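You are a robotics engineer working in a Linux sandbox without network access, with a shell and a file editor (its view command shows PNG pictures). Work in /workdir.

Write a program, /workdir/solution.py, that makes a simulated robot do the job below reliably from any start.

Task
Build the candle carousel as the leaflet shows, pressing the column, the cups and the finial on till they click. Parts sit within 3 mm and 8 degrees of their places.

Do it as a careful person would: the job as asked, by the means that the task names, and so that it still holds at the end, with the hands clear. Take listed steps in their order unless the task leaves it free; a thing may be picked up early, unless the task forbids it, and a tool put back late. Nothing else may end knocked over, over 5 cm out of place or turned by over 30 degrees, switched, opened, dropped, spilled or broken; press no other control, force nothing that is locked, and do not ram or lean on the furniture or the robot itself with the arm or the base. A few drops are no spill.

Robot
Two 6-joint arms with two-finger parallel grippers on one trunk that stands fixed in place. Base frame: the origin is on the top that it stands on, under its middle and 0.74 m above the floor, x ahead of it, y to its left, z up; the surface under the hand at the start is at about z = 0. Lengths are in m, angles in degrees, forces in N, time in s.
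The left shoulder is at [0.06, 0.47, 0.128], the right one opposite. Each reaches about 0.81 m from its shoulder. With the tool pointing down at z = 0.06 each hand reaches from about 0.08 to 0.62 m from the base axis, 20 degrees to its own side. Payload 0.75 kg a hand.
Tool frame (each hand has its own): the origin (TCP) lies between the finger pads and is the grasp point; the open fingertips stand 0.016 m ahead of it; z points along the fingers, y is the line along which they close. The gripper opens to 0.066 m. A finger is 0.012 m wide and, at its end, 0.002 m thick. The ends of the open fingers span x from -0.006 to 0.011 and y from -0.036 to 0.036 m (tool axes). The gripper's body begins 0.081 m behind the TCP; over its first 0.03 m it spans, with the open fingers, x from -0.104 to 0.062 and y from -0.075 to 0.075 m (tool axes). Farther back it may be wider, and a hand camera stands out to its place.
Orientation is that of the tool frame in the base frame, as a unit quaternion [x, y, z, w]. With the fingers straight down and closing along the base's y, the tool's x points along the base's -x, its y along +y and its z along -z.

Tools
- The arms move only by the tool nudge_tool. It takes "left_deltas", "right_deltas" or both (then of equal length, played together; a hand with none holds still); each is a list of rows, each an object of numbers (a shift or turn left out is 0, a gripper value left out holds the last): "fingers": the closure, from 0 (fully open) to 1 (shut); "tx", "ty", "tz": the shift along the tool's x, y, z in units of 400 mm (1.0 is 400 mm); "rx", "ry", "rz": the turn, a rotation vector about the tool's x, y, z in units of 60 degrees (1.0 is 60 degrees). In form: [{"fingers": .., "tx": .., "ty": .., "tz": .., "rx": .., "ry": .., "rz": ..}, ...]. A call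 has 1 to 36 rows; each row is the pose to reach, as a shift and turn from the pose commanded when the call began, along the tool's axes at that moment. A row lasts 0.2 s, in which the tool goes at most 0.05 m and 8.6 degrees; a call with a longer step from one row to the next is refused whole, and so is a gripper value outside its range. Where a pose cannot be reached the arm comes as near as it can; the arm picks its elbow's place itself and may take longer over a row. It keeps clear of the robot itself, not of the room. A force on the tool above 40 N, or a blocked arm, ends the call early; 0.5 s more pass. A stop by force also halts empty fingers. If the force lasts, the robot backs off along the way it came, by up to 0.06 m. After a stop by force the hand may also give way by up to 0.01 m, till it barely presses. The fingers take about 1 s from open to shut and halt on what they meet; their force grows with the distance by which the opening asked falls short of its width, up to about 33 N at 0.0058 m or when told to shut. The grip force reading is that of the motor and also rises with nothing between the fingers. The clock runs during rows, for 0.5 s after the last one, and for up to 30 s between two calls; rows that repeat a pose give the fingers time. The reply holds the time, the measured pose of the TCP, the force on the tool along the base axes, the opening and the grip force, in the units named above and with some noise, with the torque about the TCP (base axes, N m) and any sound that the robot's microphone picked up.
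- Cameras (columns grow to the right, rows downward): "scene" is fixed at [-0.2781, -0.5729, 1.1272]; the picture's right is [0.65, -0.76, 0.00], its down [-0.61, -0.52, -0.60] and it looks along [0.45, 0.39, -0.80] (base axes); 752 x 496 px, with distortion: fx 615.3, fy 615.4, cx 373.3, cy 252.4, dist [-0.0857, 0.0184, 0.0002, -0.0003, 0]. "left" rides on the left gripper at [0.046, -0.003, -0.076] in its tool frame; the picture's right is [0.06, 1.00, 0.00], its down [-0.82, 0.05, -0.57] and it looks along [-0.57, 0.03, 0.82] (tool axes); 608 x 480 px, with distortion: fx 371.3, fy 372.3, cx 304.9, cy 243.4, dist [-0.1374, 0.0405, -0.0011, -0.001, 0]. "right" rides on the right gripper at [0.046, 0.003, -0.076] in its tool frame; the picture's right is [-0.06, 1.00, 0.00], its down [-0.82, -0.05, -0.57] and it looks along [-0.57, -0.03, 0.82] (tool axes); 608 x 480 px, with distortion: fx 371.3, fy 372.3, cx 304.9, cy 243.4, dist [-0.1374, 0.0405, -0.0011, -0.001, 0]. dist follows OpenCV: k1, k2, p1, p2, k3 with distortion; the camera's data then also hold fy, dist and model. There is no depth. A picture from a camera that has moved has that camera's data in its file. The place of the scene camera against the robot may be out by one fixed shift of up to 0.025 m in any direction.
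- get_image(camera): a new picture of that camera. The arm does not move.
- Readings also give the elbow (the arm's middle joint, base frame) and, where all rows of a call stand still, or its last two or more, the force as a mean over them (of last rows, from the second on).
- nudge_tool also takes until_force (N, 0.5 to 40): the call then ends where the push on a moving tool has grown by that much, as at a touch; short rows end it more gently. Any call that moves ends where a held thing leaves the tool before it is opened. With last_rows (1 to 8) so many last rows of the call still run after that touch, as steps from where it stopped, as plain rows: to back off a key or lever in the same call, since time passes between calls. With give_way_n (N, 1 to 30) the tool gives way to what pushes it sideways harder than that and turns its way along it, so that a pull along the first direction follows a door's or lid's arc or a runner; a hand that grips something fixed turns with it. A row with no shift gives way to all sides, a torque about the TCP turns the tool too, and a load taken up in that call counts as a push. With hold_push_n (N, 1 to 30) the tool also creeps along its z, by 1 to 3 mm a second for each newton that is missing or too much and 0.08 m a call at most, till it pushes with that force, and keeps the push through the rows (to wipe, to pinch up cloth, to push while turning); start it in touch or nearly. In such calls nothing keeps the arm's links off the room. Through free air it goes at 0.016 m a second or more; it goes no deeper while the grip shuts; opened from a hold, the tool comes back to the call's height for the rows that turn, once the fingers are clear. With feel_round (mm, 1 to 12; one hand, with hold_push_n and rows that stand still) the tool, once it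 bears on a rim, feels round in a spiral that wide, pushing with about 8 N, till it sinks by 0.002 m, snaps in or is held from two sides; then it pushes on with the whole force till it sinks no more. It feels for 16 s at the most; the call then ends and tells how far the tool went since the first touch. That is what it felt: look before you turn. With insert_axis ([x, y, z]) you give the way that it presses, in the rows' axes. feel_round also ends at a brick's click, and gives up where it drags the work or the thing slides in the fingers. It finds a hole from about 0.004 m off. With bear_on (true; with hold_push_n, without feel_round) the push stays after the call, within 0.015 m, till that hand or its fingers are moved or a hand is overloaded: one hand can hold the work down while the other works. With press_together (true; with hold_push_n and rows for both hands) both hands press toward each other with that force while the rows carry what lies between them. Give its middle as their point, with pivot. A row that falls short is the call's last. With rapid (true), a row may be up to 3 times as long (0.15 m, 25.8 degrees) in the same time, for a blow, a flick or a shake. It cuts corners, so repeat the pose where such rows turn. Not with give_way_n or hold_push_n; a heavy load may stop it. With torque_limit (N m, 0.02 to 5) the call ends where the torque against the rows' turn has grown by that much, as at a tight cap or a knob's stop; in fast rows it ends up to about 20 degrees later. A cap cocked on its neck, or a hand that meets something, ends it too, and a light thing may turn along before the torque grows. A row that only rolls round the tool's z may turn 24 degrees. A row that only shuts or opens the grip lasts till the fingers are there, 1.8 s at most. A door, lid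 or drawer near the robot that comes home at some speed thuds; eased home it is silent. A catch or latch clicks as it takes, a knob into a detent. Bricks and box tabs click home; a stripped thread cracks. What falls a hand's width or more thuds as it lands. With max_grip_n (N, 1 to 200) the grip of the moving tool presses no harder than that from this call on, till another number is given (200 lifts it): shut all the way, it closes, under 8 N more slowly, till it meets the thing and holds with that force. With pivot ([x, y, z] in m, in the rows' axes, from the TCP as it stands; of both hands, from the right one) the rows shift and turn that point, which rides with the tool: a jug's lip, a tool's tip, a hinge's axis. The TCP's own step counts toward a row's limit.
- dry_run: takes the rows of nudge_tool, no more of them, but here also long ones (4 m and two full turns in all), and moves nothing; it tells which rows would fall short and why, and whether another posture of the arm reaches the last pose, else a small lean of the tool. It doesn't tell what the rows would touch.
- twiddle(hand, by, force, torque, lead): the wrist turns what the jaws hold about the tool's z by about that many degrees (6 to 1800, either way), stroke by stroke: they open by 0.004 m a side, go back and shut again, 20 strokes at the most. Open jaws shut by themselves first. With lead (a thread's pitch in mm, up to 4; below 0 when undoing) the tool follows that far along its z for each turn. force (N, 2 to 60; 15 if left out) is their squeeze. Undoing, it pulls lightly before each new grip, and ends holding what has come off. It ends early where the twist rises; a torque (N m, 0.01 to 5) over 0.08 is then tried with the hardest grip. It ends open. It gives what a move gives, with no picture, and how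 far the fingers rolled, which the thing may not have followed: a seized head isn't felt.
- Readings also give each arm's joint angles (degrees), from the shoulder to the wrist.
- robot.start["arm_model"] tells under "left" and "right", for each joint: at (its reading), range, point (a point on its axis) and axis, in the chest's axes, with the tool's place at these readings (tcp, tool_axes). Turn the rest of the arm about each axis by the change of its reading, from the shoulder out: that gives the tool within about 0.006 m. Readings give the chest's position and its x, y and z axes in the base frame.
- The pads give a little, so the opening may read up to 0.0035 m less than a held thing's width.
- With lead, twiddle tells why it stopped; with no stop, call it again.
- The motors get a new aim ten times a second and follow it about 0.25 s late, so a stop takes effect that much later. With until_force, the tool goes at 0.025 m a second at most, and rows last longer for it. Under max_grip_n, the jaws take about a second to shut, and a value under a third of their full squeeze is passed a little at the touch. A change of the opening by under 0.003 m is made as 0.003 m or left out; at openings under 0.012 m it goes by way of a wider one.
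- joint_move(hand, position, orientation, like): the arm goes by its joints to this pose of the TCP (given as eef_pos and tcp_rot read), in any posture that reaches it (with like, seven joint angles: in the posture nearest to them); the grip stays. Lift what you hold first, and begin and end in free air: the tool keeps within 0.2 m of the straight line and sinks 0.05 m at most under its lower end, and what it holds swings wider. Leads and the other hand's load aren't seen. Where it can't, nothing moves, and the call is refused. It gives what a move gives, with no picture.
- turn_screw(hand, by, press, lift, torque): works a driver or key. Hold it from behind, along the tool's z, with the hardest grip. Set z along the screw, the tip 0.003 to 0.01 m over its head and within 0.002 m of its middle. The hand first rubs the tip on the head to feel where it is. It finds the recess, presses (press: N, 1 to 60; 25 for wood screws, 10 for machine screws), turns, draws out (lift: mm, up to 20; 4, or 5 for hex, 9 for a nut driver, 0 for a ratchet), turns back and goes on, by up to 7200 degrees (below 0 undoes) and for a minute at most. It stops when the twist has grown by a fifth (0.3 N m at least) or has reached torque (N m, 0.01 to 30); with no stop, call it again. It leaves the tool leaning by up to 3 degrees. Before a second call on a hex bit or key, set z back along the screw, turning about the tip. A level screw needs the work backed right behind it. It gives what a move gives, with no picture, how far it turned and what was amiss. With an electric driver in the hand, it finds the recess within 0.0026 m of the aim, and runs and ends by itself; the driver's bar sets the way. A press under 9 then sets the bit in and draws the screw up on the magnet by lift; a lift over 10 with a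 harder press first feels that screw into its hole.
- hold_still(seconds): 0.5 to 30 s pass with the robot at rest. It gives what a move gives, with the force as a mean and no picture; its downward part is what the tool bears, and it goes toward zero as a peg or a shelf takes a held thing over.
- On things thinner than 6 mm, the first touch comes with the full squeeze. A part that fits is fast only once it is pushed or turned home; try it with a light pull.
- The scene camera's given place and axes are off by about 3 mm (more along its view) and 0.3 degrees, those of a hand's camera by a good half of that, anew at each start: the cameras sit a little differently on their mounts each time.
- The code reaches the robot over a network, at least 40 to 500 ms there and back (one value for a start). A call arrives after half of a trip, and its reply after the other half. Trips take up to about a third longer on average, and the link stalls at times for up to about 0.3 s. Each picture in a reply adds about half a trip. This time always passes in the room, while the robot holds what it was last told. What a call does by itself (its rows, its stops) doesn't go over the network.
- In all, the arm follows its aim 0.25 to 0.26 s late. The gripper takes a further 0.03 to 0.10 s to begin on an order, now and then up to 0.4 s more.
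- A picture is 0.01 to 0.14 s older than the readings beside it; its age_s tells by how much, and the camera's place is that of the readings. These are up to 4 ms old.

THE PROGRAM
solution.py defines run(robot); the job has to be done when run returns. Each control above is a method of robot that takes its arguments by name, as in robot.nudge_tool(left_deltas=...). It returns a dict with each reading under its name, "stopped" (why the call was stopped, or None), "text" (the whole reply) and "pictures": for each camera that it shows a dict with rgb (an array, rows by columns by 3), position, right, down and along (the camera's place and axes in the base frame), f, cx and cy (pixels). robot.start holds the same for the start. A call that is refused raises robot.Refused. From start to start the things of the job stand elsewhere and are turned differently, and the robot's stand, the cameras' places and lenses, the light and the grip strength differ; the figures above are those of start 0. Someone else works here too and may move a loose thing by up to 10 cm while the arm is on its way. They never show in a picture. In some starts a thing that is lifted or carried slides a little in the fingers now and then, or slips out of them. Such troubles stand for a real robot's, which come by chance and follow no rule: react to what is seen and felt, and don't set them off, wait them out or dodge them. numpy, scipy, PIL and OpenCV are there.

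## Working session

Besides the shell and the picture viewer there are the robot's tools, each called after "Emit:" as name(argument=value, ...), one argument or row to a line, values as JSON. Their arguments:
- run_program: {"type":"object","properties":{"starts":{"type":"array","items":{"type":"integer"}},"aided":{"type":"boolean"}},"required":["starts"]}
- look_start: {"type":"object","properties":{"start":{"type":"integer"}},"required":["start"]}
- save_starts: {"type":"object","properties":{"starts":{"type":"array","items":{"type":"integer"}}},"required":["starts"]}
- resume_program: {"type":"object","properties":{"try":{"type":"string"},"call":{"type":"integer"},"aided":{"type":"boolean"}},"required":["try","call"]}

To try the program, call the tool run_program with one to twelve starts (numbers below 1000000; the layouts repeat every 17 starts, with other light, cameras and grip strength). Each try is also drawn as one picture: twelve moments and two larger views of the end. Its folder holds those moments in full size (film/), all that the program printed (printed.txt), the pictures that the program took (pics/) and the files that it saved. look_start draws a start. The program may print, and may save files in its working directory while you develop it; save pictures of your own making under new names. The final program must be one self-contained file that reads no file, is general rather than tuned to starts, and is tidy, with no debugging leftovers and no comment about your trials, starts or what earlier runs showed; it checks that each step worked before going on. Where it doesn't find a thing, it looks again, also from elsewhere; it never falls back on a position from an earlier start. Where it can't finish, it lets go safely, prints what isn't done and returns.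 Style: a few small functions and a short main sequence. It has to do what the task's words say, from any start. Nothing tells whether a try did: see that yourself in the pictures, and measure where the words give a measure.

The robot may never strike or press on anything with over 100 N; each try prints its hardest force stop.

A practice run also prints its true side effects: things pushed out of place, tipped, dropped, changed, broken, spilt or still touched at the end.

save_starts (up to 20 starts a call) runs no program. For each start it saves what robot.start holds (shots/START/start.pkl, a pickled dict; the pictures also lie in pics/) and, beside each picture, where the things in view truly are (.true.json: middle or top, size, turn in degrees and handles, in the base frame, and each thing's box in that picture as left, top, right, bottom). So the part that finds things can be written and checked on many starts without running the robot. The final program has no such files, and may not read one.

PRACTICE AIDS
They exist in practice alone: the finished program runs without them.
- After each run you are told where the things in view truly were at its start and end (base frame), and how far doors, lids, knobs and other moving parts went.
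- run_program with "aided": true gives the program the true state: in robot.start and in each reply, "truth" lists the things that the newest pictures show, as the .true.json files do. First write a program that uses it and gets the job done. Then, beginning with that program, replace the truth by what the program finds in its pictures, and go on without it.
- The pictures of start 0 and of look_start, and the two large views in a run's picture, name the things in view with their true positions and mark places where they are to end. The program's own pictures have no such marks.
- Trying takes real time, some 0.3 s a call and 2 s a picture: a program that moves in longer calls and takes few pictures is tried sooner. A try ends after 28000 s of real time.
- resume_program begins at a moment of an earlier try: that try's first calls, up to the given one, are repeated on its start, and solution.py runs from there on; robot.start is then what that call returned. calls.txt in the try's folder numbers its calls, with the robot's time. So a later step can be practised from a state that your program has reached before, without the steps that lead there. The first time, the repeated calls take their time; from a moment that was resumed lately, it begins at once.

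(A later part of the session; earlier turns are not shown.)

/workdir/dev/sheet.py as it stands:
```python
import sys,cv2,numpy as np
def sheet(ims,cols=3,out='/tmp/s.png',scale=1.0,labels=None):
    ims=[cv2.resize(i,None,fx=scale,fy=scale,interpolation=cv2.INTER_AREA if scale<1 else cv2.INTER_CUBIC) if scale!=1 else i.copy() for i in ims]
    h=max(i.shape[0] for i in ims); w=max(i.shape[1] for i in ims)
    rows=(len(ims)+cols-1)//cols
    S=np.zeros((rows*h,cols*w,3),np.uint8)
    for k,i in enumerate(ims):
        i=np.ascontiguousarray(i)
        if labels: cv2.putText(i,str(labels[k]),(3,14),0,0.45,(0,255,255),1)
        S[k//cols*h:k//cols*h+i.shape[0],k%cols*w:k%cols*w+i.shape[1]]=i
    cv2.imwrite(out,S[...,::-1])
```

```bash
cd /workdir; for s in 408 410 411 413 415; do echo == $s; ./sy 030_start$s 0 9999 '' 'DROP|SETBACK|GIVEN|SHOVE|Trace|Error'; done
```

```text
== 408
160 DROP finial [436 85 54] t85@43 y58
161 SETBACK dropped finial
285 DROP cup [343 -338 63] t0.7@179 y152
286 SETBACK dropped cup
695 DROP vane [430 128 175] t10@-64 y14
696 SETBACK dropped vane
900 DROP vane [352 -24 295] t8.1@-93 y86
901 SETBACK dropped vane
945 SHOVE vane left [454 53 19] t91@135 y-135 tool [391 49 32] t150@-90 y-90 [68 -19 0]
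953 SETBACK a vane lay where no hand could take it
1045 SETBACK no hand can bring a vane to its seat
1056 SHOVE vane left [434 143 21] t90@-44 y46 tool [408 141 34] t180@-90 y90 [51 19 0]
1067 SETBACK a vane lay where no hand could take it
1089 SHOVE vane left [473 143 18] t91@-55 y34 tool [510 132 35] t180@-150 y30 [-3.9 84 0]
1099 SETBACK a vane lay where no hand could take it
1119 SHOVE vane left [448 205 16] t89@130 y39 tool [470 282 27] t135@-90 y-90 [7.8 -74 0]
1130 SETBACK a vane lay where no hand could take it
1152 SHOVE vane left [332 135 40] t85@175 y83 tool [354 176 57] t165@180 y-0.0 [-63 0.9 0]
1160 SETBACK a vane lay where no hand could take it
== 410
122 DROP column [354 63 142] t24@-171 y-135
123 SETBACK dropped column
846 DROP vane [376 209 97] t27@-50 y5.2
847 SETBACK dropped vane
972 DROP vane [311 -52 287] t4.8@-173 y122
973 SETBACK dropped vane
1126 SETBACK a vane is not where it was
1148 SHOVE vane left [408 227 43] t91@88 y178 tool [303 237 60] t150@0 y180 [41 0.4 0]
1158 SETBACK a vane lay where no hand could take it
1316 DROP finial [447 49 202] t65@48 y-3.5
1317 SETBACK dropped finial
1342 SETBACK no hand can get at a finial
1353 SETBACK no hand can get at a finial
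1366 SETBACK no hand can get at a finial
1377 SETBACK no hand can get at a finial
1390 SETBACK no hand can get at a finial
1401 SETBACK no hand can get at a finial
1410 SETBACK no hand can get at a finial
1410 GIVEN UP finial
== 411
230 SETBACK a cup is not where it was
497 DROP candle [284 149 83] t3.4@154 y-9.4
498 SETBACK dropped candle
764 DROP vane [313 80 191] t11@-41 y-30
765 SETBACK dropped vane
960 SETBACK no hand can bring a vane to its seat
972 SHOVE vane left [340 97 18] t89@65 y-25 tool [421 106 32] t165@-120 y-120 [-39 -12 0]
981 SETBACK a vane lay where no hand could take it
1002 SHOVE vane left [333 92 18] t80@63 y-28 tool [308 97 35] t150@0 y180 [58 -15 0]
1013 SETBACK a vane lay where no hand could take it
1250 DROP finial [394 -200 222] t93@-129 y130
1251 SETBACK dropped finial
1272 SHOVE finial right [383 -190 23] t84@-130 y-129 tool [403 -192 34] t150@120 y120 [-60 -49 0]
1282 SETBACK a finial lay where no hand could take it
1319 SETBACK the right arm fell short: out of reach
1321 SETBACK it found no way there; nothing moved
1323 SETBACK it found no way there; nothing moved
1325 SETBACK it found no way there; nothing moved
1327 SETBACK it found no way there; nothing moved
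1329 SETBACK it found no way there; nothing moved
1329 GIVEN UP finial
== 413
209 SETBACK the column does not go into its seat
601 DROP candle [265 31 110] t4.4@-31 y171
602 SETBACK dropped candle
862 DROP vane [421 -291 124] t8.0@74 y16
863 SETBACK dropped vane
902 SETBACK the hub is not where it was
921 SETBACK the hub is not where it was
939 SETBACK the rack slot is not where it was
956 SETBACK the hub is not where it was
973 SETBACK the hub is not where it was
989 SETBACK the rack slot is not where it was
1009 SETBACK the hub is not where it was
1009 GIVEN UP vane
== 415
158 SETBACK a cup is not where it was
287 DROP cup [214 -219 70] t3.6@160 y166
288 SETBACK dropped cup
781 DROP vane [419 325 80] t5.0@-70 y0.1
782 SETBACK dropped vane
951 DROP vane [356 -137 298] t9.5@-141 y-173
952 SETBACK dropped vane
1141 SETBACK the left hand does not get to its place
1254 SETBACK no hand can bring a vane to its seat
1268 SETBACK no hand can get at a vane
1279 SETBACK no hand can get at a vane
1293 SETBACK no hand can get at a vane
1307 SETBACK no hand can get at a vane
1320 SETBACK no hand can get at a vane
1330 SETBACK no hand can get at a vane
1343 SETBACK no hand can get at a vane
1343 GIVEN UP vane
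1369 DROP finial [488 34 229] t97@118 y-73
1370 SETBACK dropped finial
```

```bash
cd /workdir; for s in 416 418 420 422 424; do echo == $s; ./sy 030_start$s 0 9999 '' 'DROP|SETBACK|GIVEN|SHOVE|Trace|Error'; done
```

```text
== 416
156 DROP finial [500 34 67] t77@113 y108
157 SETBACK dropped finial
510 DROP candle [294 380 145] t21@-140 y-101
511 SETBACK dropped candle
744 DROP vane [416 -230 155] t7.4@45 y-31
745 SETBACK dropped vane
1144 SETBACK no vane is to be seen
1315 SETBACK no vane is to be seen
1337 SETBACK a vane is not where it was
1388 SETBACK no hand can get at a vane
1400 SETBACK no hand can get at a vane
1410 SETBACK no hand can get at a vane
1420 SETBACK no hand can get at a vane
1431 SETBACK no hand can get at a vane
1431 GIVEN UP vane
== 418
133 DROP column [328 49 104] t60@-61 y-5.5
134 SETBACK dropped column
219 DROP finial [472 195 118] t45@-11 y17
220 SETBACK dropped finial
710 DROP vane [395 -107 243] t8.7@53 y-23
711 SETBACK dropped vane
1152 DROP vane [450 -124 102] t94@-111 y-20
1153 SETBACK dropped vane
1319 SETBACK no vane is to be seen
1361 SHOVE vane right [435 -112 17] t91@-121 y-31 tool [436 -91 33] t165@120 y120 [33 -59 0]
1370 SETBACK a vane lay where no hand could take it
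1400 SHOVE vane right [433 -122 18] t90@-127 y-37 tool [432 -95 35] t180@30 y-150 [23 -44 0]
1408 SETBACK a vane lay where no hand could take it
1571 SETBACK no vane is to be seen
1697 SETBACK no vane is to be seen
1766 SHOVE vane right [442 -152 20] t90@-154 y-64 tool [405 -168 37] t180@-60 y120 [43 -24 0]
1774 SETBACK a vane lay where no hand could take it
1803 SHOVE vane right [453 -155 19] t91@-152 y-61 tool [414 -172 36] t165@60 y-120 [52 -26 0]
1812 SETBACK a vane lay where no hand could take it
1812 GIVEN UP vane
== 420
205 SETBACK the right arm fell short: stopped in row 6 (right hand): the held thing left the tool
603 DROP hub [388 -36 237] t21@-126 y-0.7
604 SETBACK dropped hub
837 SETBACK no hub is to be seen
965 SETBACK no hub is to be seen
1097 SETBACK no hub is to be seen
1223 SETBACK no hub is to be seen
1381 SETBACK no hub is to be seen
1550 SETBACK no hub is to be seen
1684 SETBACK no hub is to be seen
1684 GIVEN UP hub
== 422
195 DROP finial [410 -34 120] t87@-19 y46
196 SETBACK dropped finial
719 DROP candle [285 131 80] t5.0@-10 y-167
720 SETBACK dropped candle
790 SETBACK a hub is not where it was
905 DROP vane [421 -154 195] t3.1@32 y9.8
906 SETBACK dropped vane
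1163 SETBACK no hand can bring a vane to its seat
1174 SHOVE vane right [414 -76 18] t88@57 y-32 tool [485 -140 34] t150@90 y-90 [-30 41 0]
1184 SETBACK a vane lay where no hand could take it
1209 SHOVE vane right [416 -75 18] t89@67 y-23 tool [477 -126 36] t165@90 y-90 [-22 44 0]
1217 SETBACK a vane lay where no hand could take it
1245 SHOVE vane right [418 -74 18] t89@73 y-17 tool [491 -118 36] t165@90 y-90 [-31 37 0]
1255 SETBACK a vane lay where no hand could take it
1281 SHOVE vane right [419 -74 17] t89@74 y-16 tool [396 -93 32] t135@90 y-90 [51 6 0]
1291 SETBACK a vane lay where no hand could take it
1315 SHOVE vane right [453 -63 14] t80@90 y-1.6 tool [493 -87 31] t150@90 y-90 [-1.9 86 0]
1324 SETBACK a vane lay where no hand could take it
1535 SETBACK no vane is to be seen
1570 SHOVE vane left [448 -20 40] t32@111 y47 tool [475 80 39] t120@-90 y90 [-2.2 -41 0]
1592 SETBACK a vane lay where no hand could take it
1592 GIVEN UP vane
== 424
233 SETBACK a cup is not where it was
452 SETBACK the cup does not go into its seat
694 DROP candle [349 260 89] t1.5@-174 y-143
695 SETBACK dropped candle
983 DROP vane [325 -110 205] t21@21 y-60
984 SETBACK dropped vane
1153 DROP vane [364 -134 94] t30@40 y-31
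1154 SETBACK dropped vane
1215 SETBACK a vane is not where it was
1248 SETBACK no hand can get at a vane
1262 SETBACK no hand can get at a vane
1275 SETBACK no hand can get at a vane
1287 SETBACK no hand can get at a vane
1299 SETBACK no hand can get at a vane
1308 SETBACK no hand can get at a vane
1308 GIVEN UP vane
1528 DROP finial [430 132 182] t56@37 y0.9
1529 SETBACK dropped finial
1673 SETBACK no hand can get at a finial
1808 SETBACK no hand can get at a finial
1939 SETBACK no hand can get at a finial
2076 SETBACK no hand can get at a finial
2204 SETBACK no hand can get at a finial
2336 SETBACK no hand can get at a finial
2465 SETBACK no hand can get at a finial
2465 GIVEN UP finial
```

```bash
cd /workdir; cat src/dr.py src/pk.py src/ld.py; ls runs/030_start410 runs/030_start410/film; ./sy 030_start410 1310 1360
```

```text
"""dr.py run n1 n2 ... : zoomed overlays of the fits logged for these pictures (suffix f = full picture)"""
from ld import *
import os
m=lib('p1','p2','p3')
K={k.name:k for k in vars(m).values() if isinstance(k,m.Kind)}
ims=[];run=None
for a in sys.argv[1:]:
    if '_' in a: run=a; L=loadlog(run); V=views(run,m); continue
    full=a.endswith('f'); n=int(a.rstrip('f')); v=V.n(n)
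    D=[e[2] for e in L if e[1]=='draw' and e[0]==n]
    if full or not D:
        im=v.rgb.copy()
        for d in D: overlay(m,v,K[d['kind']],d['pose'],im)
        out=[(cv2.resize(im,(410,320),interpolation=cv2.INTER_AREA),'')]
    else:
        out=[]
        for d in D:
            k=K[d['kind']]; c=m.apply(d['pose'],[k.middle])[0]; half=np.linalg.norm(k.corners-k.middle,axis=1).max()*1.25
            out.append((zoom(m,v,[(k,d['pose'])],c,half,320),d['text']))
    for im,t in out:
        im=np.ascontiguousarray(im); cv2.putText(im,f"{run[-7:]} {n} {t}"[:46],(3,12),0,0.4,(0,255,255),1,cv2.LINE_AA); ims.append(im)
rows=[[]]
for im in ims:
    if sum(i.shape[1] for i in rows[-1])+im.shape[1]>1290: rows.append([])
    rows[-1].append(im)
W=max(sum(i.shape[1] for i in r) for r in rows)
out=np.vstack([np.pad(np.hstack(r),((0,0),(0,W-sum(i.shape[1] for i in r)),(0,0))) for r in rows])
if os.path.exists('/tmp/a.png'): os.remove('/tmp/a.png')
cv2.imwrite('/tmp/a.png',out[...,::-1])
"""pk.py run n.. : zoom on the foot of the held part, with the latest host fit"""
from ld import *
import os
m=lib('p1','p2','p3'); K={k.name:k for k in vars(m).values() if isinstance(k,m.Kind)}; ims=[]; half=float(os.environ.get('H',.02)); S=int(os.environ.get('S',320))
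for a in sys.argv[1:]:
    if '_' in a: run=a; L=loadlog(run); V=views(run,m); continue
    n=int(a); v=V.n(n); D=[e[2] for e in L if e[1]=='draw' and e[0]<=n]
    d=[x for x in D if x['text'].startswith(('pic','hold'))][-1]; h=[x for x in D if x['text'].startswith('host')][-1]
    k=K[d['kind']]; c=m.apply(d['pose'],[[0,0,k.corners[:,2].min()-float(os.environ.get('Z',0))]])[0]
    im=zoom(m,v,[] if os.environ.get('RAW') else [(k,d['pose']),(K[h['kind']],h['pose'])],c,half,S); cv2.putText(im,f"{run[-7:]} {n}",(3,12),0,0.4,(0,255,255),1,cv2.LINE_AA); ims.append(im)
per=1280//S; ims+=[ims[0]*0]*(-len(ims)%per if len(ims)>per else 0)
if os.path.exists('/tmp/a.png'): os.remove('/tmp/a.png')
cv2.imwrite('/tmp/a.png',np.vstack([np.hstack(ims[i:i+per]) for i in range(0,len(ims),per)])[...,::-1])
import pickle, json, glob, sys, cv2, numpy as np, types
sys.path.insert(0,'/workdir/dev')
from sheet import sheet
np.set_printoptions(precision=2, suppress=True, linewidth=220)
def lib(*names):
    m = types.ModuleType("lib"); sys.modules["lib"] = m; exec(compile(''.join(open(f'/workdir/src/{n}.py').read() for n in names), 'lib', 'exec'), m.__dict__); return m
def rundir(run): return sorted(glob.glob(f'/workdir/runs/{run}*'))[0]
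def loadlog(run): return pickle.load(open(rundir(run) + '/log.pkl', 'rb'))
def picture(run, n, side):
    b = f'{rundir(run)}/pics/{n:03d}_{side}'
    p = json.load(open(b + '.json')); p['rgb'] = cv2.imread(b + '.png')[..., ::-1].copy(); return p
JAWS = {}
for k, x in {('start0','left'):(0.05,0.55,0.04),('start0','right'):(1.46,0,0.58)}.items(): JAWS[k]=np.eye(4); JAWS[k][:3,3]=np.array(x)/1000
def views(run, m):
    """Rebuilds the logged views with the poses that the run had."""
    L = loadlog(run); files = sorted((f for f in glob.glob(rundir(run) + '/pics/*.png') if not f.split('/')[-1].startswith('000')), key=lambda f: int(f.split('/')[-1].split('_')[0]))
    recs = [e for e in L if e[1] == 'view']; files = files[len(files) - len(recs):]
    class Lazy:
        def __len__(s): return len(recs)
        def n(s, n): return s[[e[0] for e in recs].index(n)]
        def info(s): return [(e[0], e[2].get('tag')) for e in recs]
        def __getitem__(s, k):
            n, _, d, _ = recs[k]; f = files[k]
            p = json.load(open(f[:-4] + '.json')); p['rgb'] = cv2.imread(f)[..., ::-1].copy()
            a = m.Arm.__new__(m.Arm); a.side = d['side']; a.sign = -1 if a.side == 'left' else 1
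            a.shoulder = m.shift(0.06, -0.47 * a.sign, 0.128); a.mount = d['mount']; a.errors = d['errors']; a.jaws = d.get('jaws', JAWS.get((run.split('_')[1], a.side), np.eye(4))); a.reply = {a.side + '_opening': d['opening'], a.side + '_eef_pos': [0, 0, 0], a.side + '_tcp_rot': [0, 0, 0, 1]}; a.zero = np.zeros(3)
            v = m.View(p, a); v.arm = a; v.n = n; v.d = d; v.picture = p; return v
    return Lazy()
def truths(run):
    seen={}
    for e in loadlog(run):
        if e[1]=='get_image':
            for t in e[3].get('truth') or []: seen[(t['name'],tuple(t['centre']))]=t
    return list(seen.values())
RUNS=['008_start103']+['009_start%d'%s for s in (206,224,242,260,278,296,314,332)]
def overlay(m,v,kind,pose,im=None,col=(0,80,255)):
    im=v.rgb.copy() if im is None else im
    for P in (kind.pieces,kind.bright,kind.dark):
        for u in v.project(m.outline(v,m.placed(pose,P),4)[0]): cv2.circle(im,(int(u[0]*8),int(u[1]*8)),6,col,-1,cv2.LINE_AA,3)
    return im
def zoom(m,v,items,centre,half,out=300):
    uv=v.project(np.array(centre)); r=half/np.linalg.norm(np.array(centre)-v.pose[:3,3])*v.focal; s=out/2/r
    A=np.array([[s,0,out/2-s*uv[0]],[0,s,out/2-s*uv[1]]]); im=cv2.warpAffine(v.rgb,A,(out,out),flags=cv2.INTER_CUBIC)
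    for kind,pose in items:
        for P in (kind.pieces,kind.bright,kind.dark):
            U=v.project(m.outline(v,m.placed(pose,P),max(1.5,6/s))[0])
            for u,ok in zip(U@A[:,:2].T+A[:,2],v.shows(U)):
                if abs(u).max()<5000: cv2.circle(im,(int(u[0]*8),int(u[1]*8)),7,(0,80,255) if ok else (120,120,160),-1,cv2.LINE_AA,3)
    return im
def toframe(m,r):
    import re
    s=[t for t in truths(r) if t['name']=='star base'][0]['centre']; s=np.array([s[0]-.01,s[1],.012])
    l=open(rundir(r)+'/say.txt').readline(); p=np.array(re.search(r'\] \[(.*?)\]',l).group(1).split(),float)/1000; yaw=float(re.search(r'yaw (\S+)',l).group(1))
    return m.shift(*p)@m.turn('z',yaw)@m.shift(*-s)
def state(m,run,n,start=0):
    class R: pass
    R.start=pickle.load(open('/workdir/shots/0/start.pkl','rb'))
    shop=m.Workshop(R); d=[e[2] for e in loadlog(run) if e[1]=='checkpoint' and e[0]==n][0]; m.restore(shop,with_slots(m,run,d)); return shop
def full():
    import os; os.chdir('/tmp')
    m=lib('p1','p2','p3','p4','p5','p6','p7','dbg'); m.say=lambda *a,**k:None; return m
def with_slots(m,run,d):
    if 'slots' not in d:
        first=[e[2] for e in loadlog(run) if e[1]=='checkpoint'][0]
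        d['slots']=[p.pose for p in m.slots_under([m.Part(m.KINDS[k],p) for k,p in first['loose']])]
        for r in d['racks']: r[:,2]=np.minimum(r[:,2],.038)
    return d
runs/030_start410:
calls.txt
film
film.png
log.pkl
pics
printed.txt
say.txt
solution.py

runs/030_start410/film:
00_0s.png
01_48s.png
02_101s.png
03_215s.png
04_331s.png
05_515s.png
06_705s.png
07_868s.png
08_1071s.png
09_1462s.png
10_1804s.png
11_2114s.png
1312 grasp err [0.1 -0.9 -0.2] [-1.7, 1.0, -0.4] [30 44 61 25 74 -95]
1315 hold finial 1.00 1 open 0.0201 [-0.1 0.1 -0.1] [0.2 0.9 0.4]
1315 to [332 -43 220] t2.7@166 y29 True
1316 DROP finial [447 49 202] t65@48 y-3.5
1317 ['heard: thud']
1317 SETBACK dropped finial
1333 host star base 0.81 0.42 [0.4 0.6 -0.7] [334 -42 12] t0.0@160 y-0.2 1
1333 examine candle 0.95 0.60 [-0.1 1 -0.8] 0.1
1333 examine candle 0.97 0.32 [-0.1 -0.1 -0] 0.3
1333 examine candle 0.86 0.44 [-0.3 -1.4 -1] 1.5
1333 examine candle 0.90 0.79 [1.2 -1.9 -0.5] 2.2
1333 examine candle 0.93 0.46 [-0.7 -0.8 0.1] 0.7
1333 host hub 0.78 0.69 [-0 0.8 1.1] [334 -42 187] t2.7@175 y29 1
1333 examine vane 0.88 0.79 [-0.9 -0.4 0.7] 1.0
1333 examine vane 0.87 0.73 [-0.4 -0.2 -1.4] 0.7
1333 examine vane 0.85 0.87 [-0.6 -0.1 -0.4] 0.9
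1333 examine vane 0.92 0.56 [0.7 -0.2 0.2] 0.9
1333 examine vane 0.97 0.92 [-0.8 0 -1.1] 1.8
1333 examine vane 0.92 0.73 [-0.9 -0.1 0.1] 0.9
1333 examine finial 0.32 0.98 [-1.1 -0.6 -0.9] 4.0
1339 search [0.5 0.1 0] 0 [] 
1342 search [0.5 0.1 0] 3 [] 
1342 detour inf 101 0
1342 SETBACK no hand can get at a finial
1353 host star base 0.84 0.49 [-0.5 -0.1 -1.3] [333 -42 11] t0.1@154 y0.0 1
1353 examine candle 0.82 0.31 [0.4 0.1 -0.3] 0.3
1353 examine candle 0.91 0.41 [-0.1 0.6 0.1] 0.3
1353 examine candle 0.94 0.65 [0 0.2 0] 0.5
1353 examine candle 0.76 0.25 [-0.3 1.5 -0.7] 0.7
1353 examine candle 0.90 0.41 [0 -1 -0.1] 0.3
1353 host hub 0.82 0.67 [0.5 -0.4 1.1] [334 -42 186] t2.8@174 y29 1
1353 examine vane 0.93 0.88 [-0.6 -0.3 -0.3] 0.4
1353 examine vane 0.93 0.73 [-0 0.4 -0.6] 1.1
1353 examine vane 0.95 0.71 [0.6 0.2 0.2] 1.6
1353 examine vane 0.85 0.84 [-0.2 -0.1 -0] 1.5
1353 examine vane 0.94 0.79 [-0.4 0.4 -1] 2.9
1353 examine vane 0.93 0.56 [0.3 -0.1 -0.4] 1.7
1353 examine finial 0.27 0.91 [4.4 0.3 -0.7] 1.6
1353 detour inf 101 0
1353 SETBACK no hand can get at a finial
```

```bash
cd /workdir/src; cat p1.py p4.py
```

```text
"""Builds the candle carousel with two arms, guided by the hand cameras.

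Poses are 4x4 matrices in the base frame, lengths are metres, angles degrees.
"""
import contextlib
import copy
import functools
import itertools
from dataclasses import dataclass, field

import cv2
import numpy as np
from scipy.optimize import least_squares, linear_sum_assignment
from scipy.spatial import ConvexHull
from scipy.spatial.transform import Rotation

inv, norm = np.linalg.inv, np.linalg.norm
MM = 0.001


class Setback(Exception):
    """A step did not work, so things have to be looked at anew."""


# ---------------------------------------------------------------- geometry

def turn(axis, degrees):
    i, j = {"x": (1, 2), "y": (2, 0), "z": (0, 1)}[axis]
    angle = np.radians(degrees)
    pose = np.zeros(np.shape(angle) + (4, 4)) + np.eye(4)
    pose[..., i, i] = pose[..., j, j] = np.cos(angle)
    pose[..., j, i], pose[..., i, j] = np.sin(angle), -np.sin(angle)
    return pose


def shift(x=0.0, y=0.0, z=0.0):
    pose = np.eye(4)
    pose[:3, 3] = x, y, z
    return pose


def motion(six):
    """Pose from a shift and a rotation vector."""
    pose = shift(*six[:3])
    pose[:3, :3] = Rotation.from_rotvec(six[3:], degrees=True).as_matrix()
    return pose


def rotation_vector(pose):
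    return Rotation.from_matrix(pose[..., :3, :3]).as_rotvec(degrees=True)


def apply(pose, points):
    return np.asarray(points) @ np.swapaxes(pose[..., :3, :3], -1, -2) + pose[..., None, :3, 3]


def placed(pose, pieces):
    return [apply(pose, piece) for piece in pieces]


def heading(vector):
    return np.degrees(np.arctan2(vector[1], vector[0]))


def wrap(angle, period=360):
    return (angle + period / 2) % period - period / 2


def tilt(pose):
    return np.degrees(np.arccos(np.clip(pose[2, 2], -1, 1)))


def ring(radius, z, count, first=0):
    angles = np.radians(first + np.arange(count) * 360 / count)
    return np.c_[radius * np.cos(angles), radius * np.sin(angles), np.full(count, z)]


def pointing_down(azimuth, lean):
    """Tool axes with the fingers down, their tips swung toward the azimuth by lean."""
    return turn("z", azimuth) @ turn("y", 180 - lean)


# -------------------------------------------------------------------- arms

ELBOW, FOREARM, HAND = np.array([0.05955, 0, 0.3]), 0.3, 0.1997
JOINT_RANGE = np.array([[-100, -85, 24, -150, 12, -170], [100, 66, 165, 150, 121, 170]])
JOINT_SAG = np.array([0, 0.15, 0.17, 0.75, 0.25, 0])            # degrees per N m of own weight
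JOINT_PLAY = np.array([0.3, 0.72, 0.5, 0.12, 0.08, 0.26])       # lag by friction, degrees
JOINT_GIVE = np.array([1.3, 0.22, 0.25, 1.1, 0.37, 1.5])        # degrees per N m of outer load
TRIM_GAIN = np.repeat([0.5, 0.25], 3)                           # share of a miss that is taken for a lasting one
ERROR_SPREAD = np.repeat([3, 0.5, 10 * MM, 0.5, 1.5 * MM, 0.2], [6, 6, 3, 3, 3, 3])


def link_frames(sign, joints):
    """Frames of the six joints and of the tool, from the shoulder."""
    links = [np.eye(4), np.eye(4), shift(*ELBOW), shift(z=FOREARM), np.eye(4), np.eye(4)]
    frames = [np.eye(4)]
    for link, axis, angle in zip(links, "zyyzyz", np.moveaxis(joints, -1, 0)):
        frames.append(frames[-1] @ link @ turn(axis, angle * sign if axis == "z" else angle))
    return np.stack(frames[1:] + [frames[-1] @ shift(z=HAND)], -3)


def joint_angles(sign, tool):
    """Joint angles that bring the tool to a pose seen from the shoulder; out of range if it is too far."""
    x, y, z = np.moveaxis(tool[..., :3, 3] - HAND * tool[..., :3, 2], -1, 0)
    upper, crook = norm(ELBOW), np.arctan2(ELBOW[0], ELBOW[2])
    cosine = (x * x + y * y + z * z - upper ** 2 - FOREARM ** 2) / (2 * upper * FOREARM)
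    bend = np.arccos(np.clip(cosine, -1, 1))
    rise = np.arctan2(np.hypot(x, y), z) - np.arctan2(FOREARM * np.sin(bend), upper + FOREARM * cosine)
    waist, shoulder, elbow = np.degrees([np.arctan2(y, x), rise - crook, bend + crook])
    wrist = turn("y", -shoulder - elbow) @ turn("z", -waist) @ tool
    roll = np.degrees(np.arctan2(wrist[..., 1, 2], wrist[..., 0, 2]))
    pitch = np.degrees(np.arccos(np.clip(wrist[..., 2, 2], -1, 1)))
    spin = np.degrees(np.arctan2(wrist[..., 2, 1], -wrist[..., 2, 0]))
    return np.stack([sign * waist, shoulder, elbow, sign * roll, pitch, sign * spin], -1)


def joint_axes(sign, frames):
    return np.where(np.array([1, 0, 0, 1, 0, 1])[:, None], sign * frames[..., :6, :3, 2], frames[..., :6, :3, 1])


def jacobian(sign, frames, point):
    """How far a point that rides on the tool moves per radian of each joint (6 x 3)."""
    return np.cross(joint_axes(sign, frames), point[..., None, :] - frames[..., :6, :3, 3])


def weight_torque(sign, joints):
    frames = link_frames(sign, joints)
    masses = [(1, ELBOW / 2), (2, [0, 0, FOREARM / 2]), (6, [-0.02, 0, -0.11])]
    return sum(-0.8 * 9.81 * (np.arange(6) <= link)
               * jacobian(sign, frames, apply(frames[..., link, :, :], [centre])[..., 0, :])[..., 2]
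               for link, centre in masses)


def in_range(joints, leeway=0):
    return np.all((joints >= JOINT_RANGE[0] - leeway) & (joints <= JOINT_RANGE[1] + leeway), -1)


def subdivide(waypoints, step):
    legs = [np.linspace(a, b, int(abs(b - a).max() / step) + 2)[1:] for a, b in zip(waypoints, waypoints[1:])]
    return np.concatenate([waypoints[:1]] + legs)


def camera_pose(picture):
    pose = shift(*picture["position"])
    pose[:3, :3] = Rotation.from_matrix(np.transpose([picture[k] for k in ("right", "down", "along")])).as_matrix()
    return pose


class Arm:
    """One arm, moved and read in true poses: its calibration, sag and friction are allowed for."""

    def __init__(self, robot, side):
        self.robot, self.side, self.reply = robot, side, robot.start
        self.sign = -1 if side == "left" else 1
        self.shoulder = shift(0.06, -0.47 * self.sign, 0.128)
        self.zero = np.zeros(3)                     # how far the position readings are off the camera's given places
        self.mount = inv(self.read_pose()) @ camera_pose(robot.start["pictures"][side])
        self.errors = np.zeros(len(ERROR_SPREAD))   # joint offsets, joint give, base pose, camera pose
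        self.jaws = np.eye(4)                       # the fingers' true frame on the wrist's tool frame
        self.trim, self.rising = np.zeros(6), np.zeros(6, bool)
        self.load, self.clicked = None, False       # the part in the hand, posed in the tool frame
        self.aim, self.aim_known = self.read_joints(self.read_pose()), False

    def read(self, name):
        return self.reply[f"{self.side}_{name}"]

    def read_pose(self):
        rotation = Rotation.from_quat(self.read("tcp_rot")).as_rotvec(degrees=True)
        return motion(np.r_[self.read("eef_pos") - self.zero, rotation])

    def align(self, views):
        """Tells the camera's mount from the readings' fixed shift, by views with the hand turned many ways."""
        reads, cameras = np.array([view.read for view in views]), np.array([view.given for view in views])
        terms = np.c_[reads[:, :3, :3].reshape(-1, 3), np.tile(np.eye(3), (len(views), 1))]
        shifts = np.linalg.lstsq(terms, (cameras - reads)[:, :3, 3].ravel(), rcond=None)[0]
        self.mount = motion(np.r_[shifts[:3], rotation_vector(inv(reads) @ cameras).mean(0)])
        self.zero, self.aim_known = self.zero - shifts[3:], False

    def read_joints(self, read_pose):
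        return joint_angles(self.sign, inv(self.shoulder) @ read_pose)

    def misreading(self, joints):
        return self.errors[:6] + self.errors[6:12] * weight_torque(self.sign, joints)

    def base(self):
        return self.shoulder @ motion(self.errors[12:18])

    def frames(self, joints):
        frames = self.base() @ link_frames(self.sign, joints)
        frames[..., -1, :, :] = frames[..., -1, :, :] @ self.jaws
        return frames

    def solve(self, tool):
        return joint_angles(self.sign, inv(self.base()) @ tool @ inv(self.jaws))

    def reach(self, tools):
        joints = self.solve(tools)
        if not in_range(joints, 3).all():
            raise Setback(f"the {self.side} arm does not reach that far")
        return joints

    def joints(self):
        read = self.read_joints(self.read_pose())
        return read + self.misreading(read)

    def tool(self):
        return self.frames(self.joints())[-1]

    def lens(self):
        """The camera's pose on the tool."""
        return inv(self.jaws) @ motion(self.errors[18:]) @ self.mount

    def true_camera(self, given):
        read = self.read_joints(given @ inv(self.mount))
        return self.frames(read + self.misreading(read))[..., -1, :, :] @ self.lens()

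    def ideal_aim(self, joints):
        """What a frictionless arm would have to be told to stand at these joint angles."""
        read = joints - self.misreading(joints - self.misreading(joints))
        return read - JOINT_SAG * weight_torque(self.sign, read)

    def call(self, rows, **options):
        self.reply = self.robot.nudge_tool(**{self.side + "_deltas": rows}, **options)
        self.clicked |= "snap" in self.reply["text"] or "click" in self.reply["text"]
        if self.reply["stopped"] or "out of reach" in self.reply["text"]:
            self.aim, self.aim_known = self.ideal_aim(self.joints()), False
            raise Setback(f"the {self.side} arm fell short: {self.reply['stopped'] or 'out of reach'}")

    def send(self, aims, pace=1.0, rest=0):
        """Plays a path of aimed joint angles as rows."""
        aims = subdivide(np.vstack([self.aim, aims]), 0.5)
        poses = link_frames(self.sign, aims)[:, -1]
        steps = inv(poses[:-1]) @ poses[1:]
        length = np.maximum(norm(steps[:, :3, 3], axis=1) / 0.036, norm(rotation_vector(steps), axis=1) / 6)
        marks = [*np.flatnonzero(np.diff(np.r_[0, np.cumsum(length / pace) // 1])[:-1]) + 1] + [-1] * (1 + rest)
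        for first in range(0, len(marks), 16):
            chunk = marks[first:first + 16]
            deltas = inv(link_frames(self.sign, self.aim)[-1]) @ poses[chunk]
            rows = np.c_[deltas[:, :3, 3] / 0.4, rotation_vector(deltas) / 60].tolist()
            self.call([dict(zip(("tx", "ty", "tz", "rx", "ry", "rz"), row)) for row in rows])
            self.aim = aims[chunk[-1]]

    def follow(self, path, pace=1.0, rest=0):
        """Moves through true joint angles, leading each joint by its friction lag."""
        lags = []
        for step in np.diff(np.vstack([self.joints(), path]), axis=0):
            self.rising = np.where(abs(step) > 0.02, step > 0, self.rising)
            lags.append(np.where(self.rising, JOINT_PLAY, -JOINT_PLAY) + self.trim)
        self.send(self.ideal_aim(np.array(path)) + lags, pace, rest)

    def glide(self, goal, pace=0.5):
        """Moves the tool straight to a pose."""
        start = self.tool()
        change = np.r_[(inv(start) @ goal)[:3, 3], rotation_vector(inv(start) @ goal)]
        shares = np.linspace(0, 1, int(norm(change[:3]) / 0.01) + 2)[1:]
        self.follow(self.reach(start @ np.array([motion(share * change) for share in shares])), pace, rest=1)

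    def correct(self, goal, point):
        """One step toward a tool pose; the stiffly running joints move only as far as this point needs them."""
        joints = self.joints()
        frames, wanted = self.frames(joints), self.reach(goal) - joints
        effect = np.c_[np.radians(jacobian(self.sign, frames, apply(frames[-1], [point])[0])) * [1, 1, 0.4] / MM,
                       0.4 * joint_axes(self.sign, frames)]
        options = []
        for moving in (np.array(big + (True,) * 3) for big in itertools.product((False, True), repeat=3)):
            steps = np.linalg.lstsq(effect.T * moving, wanted @ effect, rcond=1e-3)[0] * moving
            doubt = moving * np.where((steps > 0) == self.rising, 0.08, 0.16) * norm(effect, axis=1)
            options.append((norm(np.r_[(wanted - steps) @ effect, doubt[:3]]), moving, steps))
        _, moving, steps = min(options, key=lambda option: option[0])
        self.rising = np.where(moving, steps > 0, self.rising)
        lead = np.where(self.rising, JOINT_PLAY, -JOINT_PLAY) * np.where(moving, 0.8, 0.3)
        self.send(self.ideal_aim(joints + steps) + lead + self.trim, rest=1)
        self.trim = np.clip(self.trim + moving * TRIM_GAIN * (joints + steps - self.joints()), -0.6, 0.6)

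    def settle(self, goal, point=(0, 0, 0), within=0.6 * MM):
        """Corrects till this point of the tool stands where the goal puts it."""
        for attempt in range(8):
            miss = (apply(goal, [point]) - apply(self.tool(), [point]))[0]
            askew = norm(rotation_vector(inv(self.tool()) @ goal))
            if norm(miss * [1, 1, 0.3]) < within * (1 + attempt / 8) and askew < 1.6:
                return
            self.correct(goal, point)

    def plunger(self, point):
        """Gives a function that sinks the tool from here, steers this point of it aside and bears down on it."""
        joints, tool = self.joints(), self.tool()
        frames = self.frames(joints)
        levers, axes = jacobian(self.sign, frames, apply(tool, [point])[0]), joint_axes(self.sign, frames)
        slope = np.degrees(np.linalg.solve(np.c_[levers, axes].T, [0, 0, -1, 0, 0, 0]))
        willing = np.r_[np.clip(abs(slope[:3]) / 100, 0.1, 1), 1, 1, 1]
        steer = np.degrees(np.linalg.pinv(np.c_[levers, 0.02 * axes].T * willing, 0.06)[:, :2].T * willing)
        start = self.ideal_aim(joints) + np.clip(slope / 100, -0.8, 0.8) * JOINT_PLAY + self.trim
        self.rising = slope > 0

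        def plunge(depth, aside=(0, 0), force=0):
            self.send(start + slope * depth + aside @ steer - JOINT_GIVE * levers[:, 2] * force, 0.3, rest=1)
        return plunge

    def relax(self):
        """Takes the push off the tool."""
        self.send(self.ideal_aim(self.joints()) + self.trim, 0.3)

    def resume_aim(self):
        """Ties the aim to a known pose again; the hand has to be in free air."""
        if not self.aim_known:
            aim = self.ideal_aim(self.joints())
            pose = self.shoulder @ link_frames(self.sign, aim)[-1]
            self.reply = self.robot.joint_move(
                hand=self.side, position=(pose[:3, 3] + self.zero).tolist(), like=np.insert(aim, 2, 0).tolist(),
                orientation=Rotation.from_matrix(pose[:3, :3]).as_quat().tolist())
            self.aim, self.aim_known = aim, True

    def set_opening(self, width, **options):
        self.call([{"fingers": float(np.clip(1 - width / 0.066, 0, 1))}] * 2, **options)

    def look(self):
        picture = self.robot.get_image(camera=self.side)["pictures"][self.side]
        return View(picture, self)


# ---------------------------------------------------------------- planning

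PARKED = np.array([0.0, -45, 120, 0, 90, 0])
ROOMY, TIGHT = 10 * MM, 2 * MM


class Relief:
    """A height map of what stands on the table, in cells of one millimetre."""

    CORNER, CELLS = np.array([0, -0.7]), np.array([750, 1400])

    def __init__(self, pieces, floor, leaflet):
        slope = 1.9 * (np.arange(self.CELLS[0]) * MM - leaflet)
        self.heights = np.tile(np.maximum(floor, slope), (self.CELLS[1], 1)).astype(np.float32)
        posts = [ring(radius, height, 12) + [x, y, 0] for x, y, radius, height in
                 [(0.02, 0, 0.06, 1), (0.06, 0.47, 0.1, 0.17), (0.06, -0.47, 0.1, 0.17)]]
        for piece in sorted(pieces + posts, key=lambda piece: piece[:, 2].max()):
            outline = cv2.convexHull(((piece[:, :2] - self.CORNER) / MM).round().astype(np.int32))
            cv2.fillConvexPoly(self.heights, outline, float(max(piece[:, 2].max(), floor)))
        self.heights = np.maximum(self.heights, slope.astype(np.float32))
        self.grown = {}

    def under(self, points, margin):
        if margin not in self.grown:
            self.grown[margin] = cv2.dilate(self.heights, np.ones((2 * round(margin / MM) + 1,) * 2))
        x, y = np.moveaxis(np.clip((points[..., :2] - self.CORNER) / MM + 0.5, 0, self.CELLS - 1).astype(int), -1, 0)
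        return self.grown[margin][y, x]

    def clears(self, points, margin):
        return np.all(points[..., 2] > self.under(points, margin) + margin, -1)

    def admits(self, arm, joints, opening, margin=ROOMY, load=None):
        """Which of these joint angles are within range and keep the arm and its load off everything."""
        joints = np.atleast_2d(joints)
        free = in_range(joints)
        frames = arm.frames(joints[free])
        tips = np.concatenate(both_fingers(FINGER_SKIN, opening) + ([] if load is None else [load]))
        free[free] = (self.clears(apply(frames[:, -1], tips), margin)
                      & self.clears(apply(frames[:, -1], HAND_SKIN), min(ROOMY, 2.5 * margin))
                      & self.clears(apply(frames[:, 2], FOREARM_SKIN), ROOMY))
        return free


def joint_effort(joints, other):
    return norm((joints - other) * [2, 2, 1.5, 1, 1, 0.6], axis=-1)


def travel(arm, relief, goal):
    """Moves to joint angles by a free way, straight if it can, else by raised detours."""
    arm.resume_aim()
    start, opening, dice = np.clip(arm.joints(), *JOINT_RANGE), arm.read("opening"), np.random.default_rng(0)
    routes, load = [np.array([start, goal])], arm.load and arm.load.skin()
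    for size in np.linspace(2, 35, 250):
        detours = start + np.outer(np.sort(dice.random(2)), goal - start)
        detours += size * (dice.normal(0, 0.5, (2, 6)) * [0.5, 1, 1, 1, 1, 1] - [0, 0.7, 0, 0, 0, 0])
        routes.append(np.vstack([start, np.clip(detours, *JOINT_RANGE), goal]))
    for margin in (2 * ROOMY, ROOMY, TIGHT):
        for route in routes:
            path = subdivide(route, 1.5)
            heights = arm.frames(path)[:, -1, 2, 3]
            ends = np.minimum(joint_effort(path, start), joint_effort(path, goal)) < 8
            if (heights.min() > min(heights[0] - 0.005, heights[-1] - 0.005, 0.12)
                    and relief.admits(arm, path[~ends][::4], opening, margin, load).all()
                    and relief.admits(arm, path[~ends], opening, margin, load).all()
                    and relief.admits(arm, path[ends][1:-1], opening, TIGHT, load).all()):
                return arm.follow(path[1:], rest=1)
    raise Setback(f"the {arm.side} arm has no free way")


def viewpoints(arm, point, distance, azimuths, slants):
    """Joint angles from which the camera sees a point, just above the gap between the fingers."""
    sight = arm.lens() @ turn("x", 10) @ shift(z=distance)
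    tools = pointing_down(azimuths, slants - 25)
    tools[:, :3, 3] = point - tools[:, :3, :3] @ sight[:3, 3]
    return arm.solve(tools)


def look_at(arm, relief, point, distance, skip=0):
    """Takes a picture of a point from above; skip asks for another side than the handiest."""
    azimuths, slants = np.mgrid[0:360:15, -40:41:10].reshape(2, -1)
    joints = viewpoints(arm, point, distance, azimuths, slants)
    usable = np.flatnonzero(relief.admits(arm, joints, arm.read("opening"), 2 * ROOMY))
    if not len(usable):
        raise Setback(f"the {arm.side} arm cannot look there")
    costs = joint_effort(joints[usable], arm.joints()) + 4 * abs(slants[usable])
    travel(arm, relief, joints[usable[np.argsort(costs)[7 * skip % len(usable)]]])
    return arm.look()


# ------------------------------------------------------------- calibration

def match_pins(view, spots, yaw):
    """Finds the star's pin pattern, turned about as yaw says: its pose, pin numbers and pixels."""
    places = view.on_plane(spots, BOARD + PIN_TOPS[1, 2])
    best = None
    for centre, outer in itertools.product(view.on_plane(spots, BOARD + PIN_TOPS[0, 2]), places):
        scale = norm((outer - centre)[:2]) / 0.084
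        if abs(scale - 1) < 0.2:
            star = shift(*centre[:2], BOARD) @ turn("z", yaw + wrap(heading(outer - centre) - yaw, 72))
            gaps = norm(apply(star, PIN_TOPS * scale)[:, None, :2] - places[:, :2], axis=2)
            seen = np.flatnonzero(gaps.min(1) < 0.018)
            score = len(seen) - 20 * gaps.min(1)[seen].sum()
            if len(seen) >= 4 and (best is None or score > best[0]):
                best = score, star, seen, spots[gaps.argmin(1)[seen]]
    return best and best[1:]


def fit_calibration(arms, views, matches, star):
    """Adjusts the arms' errors, the views' poses and the star's pose to the pins matched."""
    def adopt(values):
        for arm, errors in zip(arms, values[3:].reshape(len(arms), -1)):
            arm.errors = errors * ERROR_SPREAD
            own = [view for view in views if view.arm is arm]
            for view, camera in zip(own, arm.true_camera(np.array([view.given for view in own]))):
                view.pose = camera
        return star @ shift(*values[:2] * 0.01) @ turn("z", values[2])

    def misfits(values):
        tops = apply(adopt(values), PIN_TOPS)
        gaps = [(view.project(tops[match[0]]) - match[1]).ravel() for view, match in zip(views, matches) if match]
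        return np.concatenate(gaps + [0.3 * values[3:]])

    values = np.zeros(3 + len(arms) * len(ERROR_SPREAD))
    for loss in ("soft_l1", "cauchy"):
        values = least_squares(misfits, values, loss=loss, max_nfev=40).x
    return adopt(values)


def spot_star(arms, relief):
    for skip, y, arm in itertools.product(range(3), (0, 0.12, -0.12), arms):
        view = look_at(arm, relief, [0.3, y, 0.04], 0.3, skip)
        match = match_pins(view, pin_spots(view), 0)
        if match and len(match[1]) >= 5:
            return match[0], arm
        travel(arm, relief, PARKED)
    raise Setback("the star base is not to be seen")


def varied_viewpoints(arm, relief, point, count):
    dice = np.random.default_rng(0)
    joints = np.concatenate([viewpoints(arm, point, distance, dice.uniform(0, 360, 200), dice.uniform(-45, 45, 200))
                             for distance in (0.22, 0.26, 0.31)])
    joints = joints[relief.admits(arm, joints, 0.066, 2 * ROOMY) & (joints[:, 4] > 20)]
    chosen = [0]
    while len(chosen) < count:
        chosen.append(joint_effort(joints[:, None], joints[chosen]).min(1).argmax())
    return sorted(joints[chosen], key=lambda angles: angles[5])


def calibrate(arms, relief):
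    """Learns how each arm truly stands from many views of the star's pins; gives the star's pose."""
    star, first = spot_star(arms, relief)
    views = []
    for arm, count in [(first, 12), (arms[arms[0] is first], 12), (first, 1)]:
        for joints in varied_viewpoints(arm, relief, star[:3, 3] + [0, 0, 0.03], count):
            travel(arm, relief, joints)
            views.append(arm.look())
        travel(arm, relief, PARKED)
    for arm in arms:
        arm.align([view for view in views if view.arm is arm])
    spots = [pin_spots(view) for view in views]
    matches = [match_pins(view, own, heading(star[:, 0])) for view, own in zip(views, spots)]
    star = fit_calibration(arms, views, [match and match[1:] for match in matches], star)
    matches = []
    for view, own in zip(views, spots):
        gaps = norm(view.project(apply(star, PIN_TOPS))[:, None] - np.r_[own, [[-99, -99]]], axis=2)
        seen = np.flatnonzero(gaps.min(1) < 2.5)
        matches.append((seen, own[gaps.argmin(1)[seen]]) if len(seen) >= 3 else None)
    if not matches[-1] or matches.count(None) > 4:
        raise Setback("the views of the star base do not agree")
    star = fit_calibration(arms, views, matches, star)
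    for arm in arms:
        arm.jaws = arm.jaws @ shift(*fingertip_offset([view for view in views if view.arm is arm]))
    return star
```

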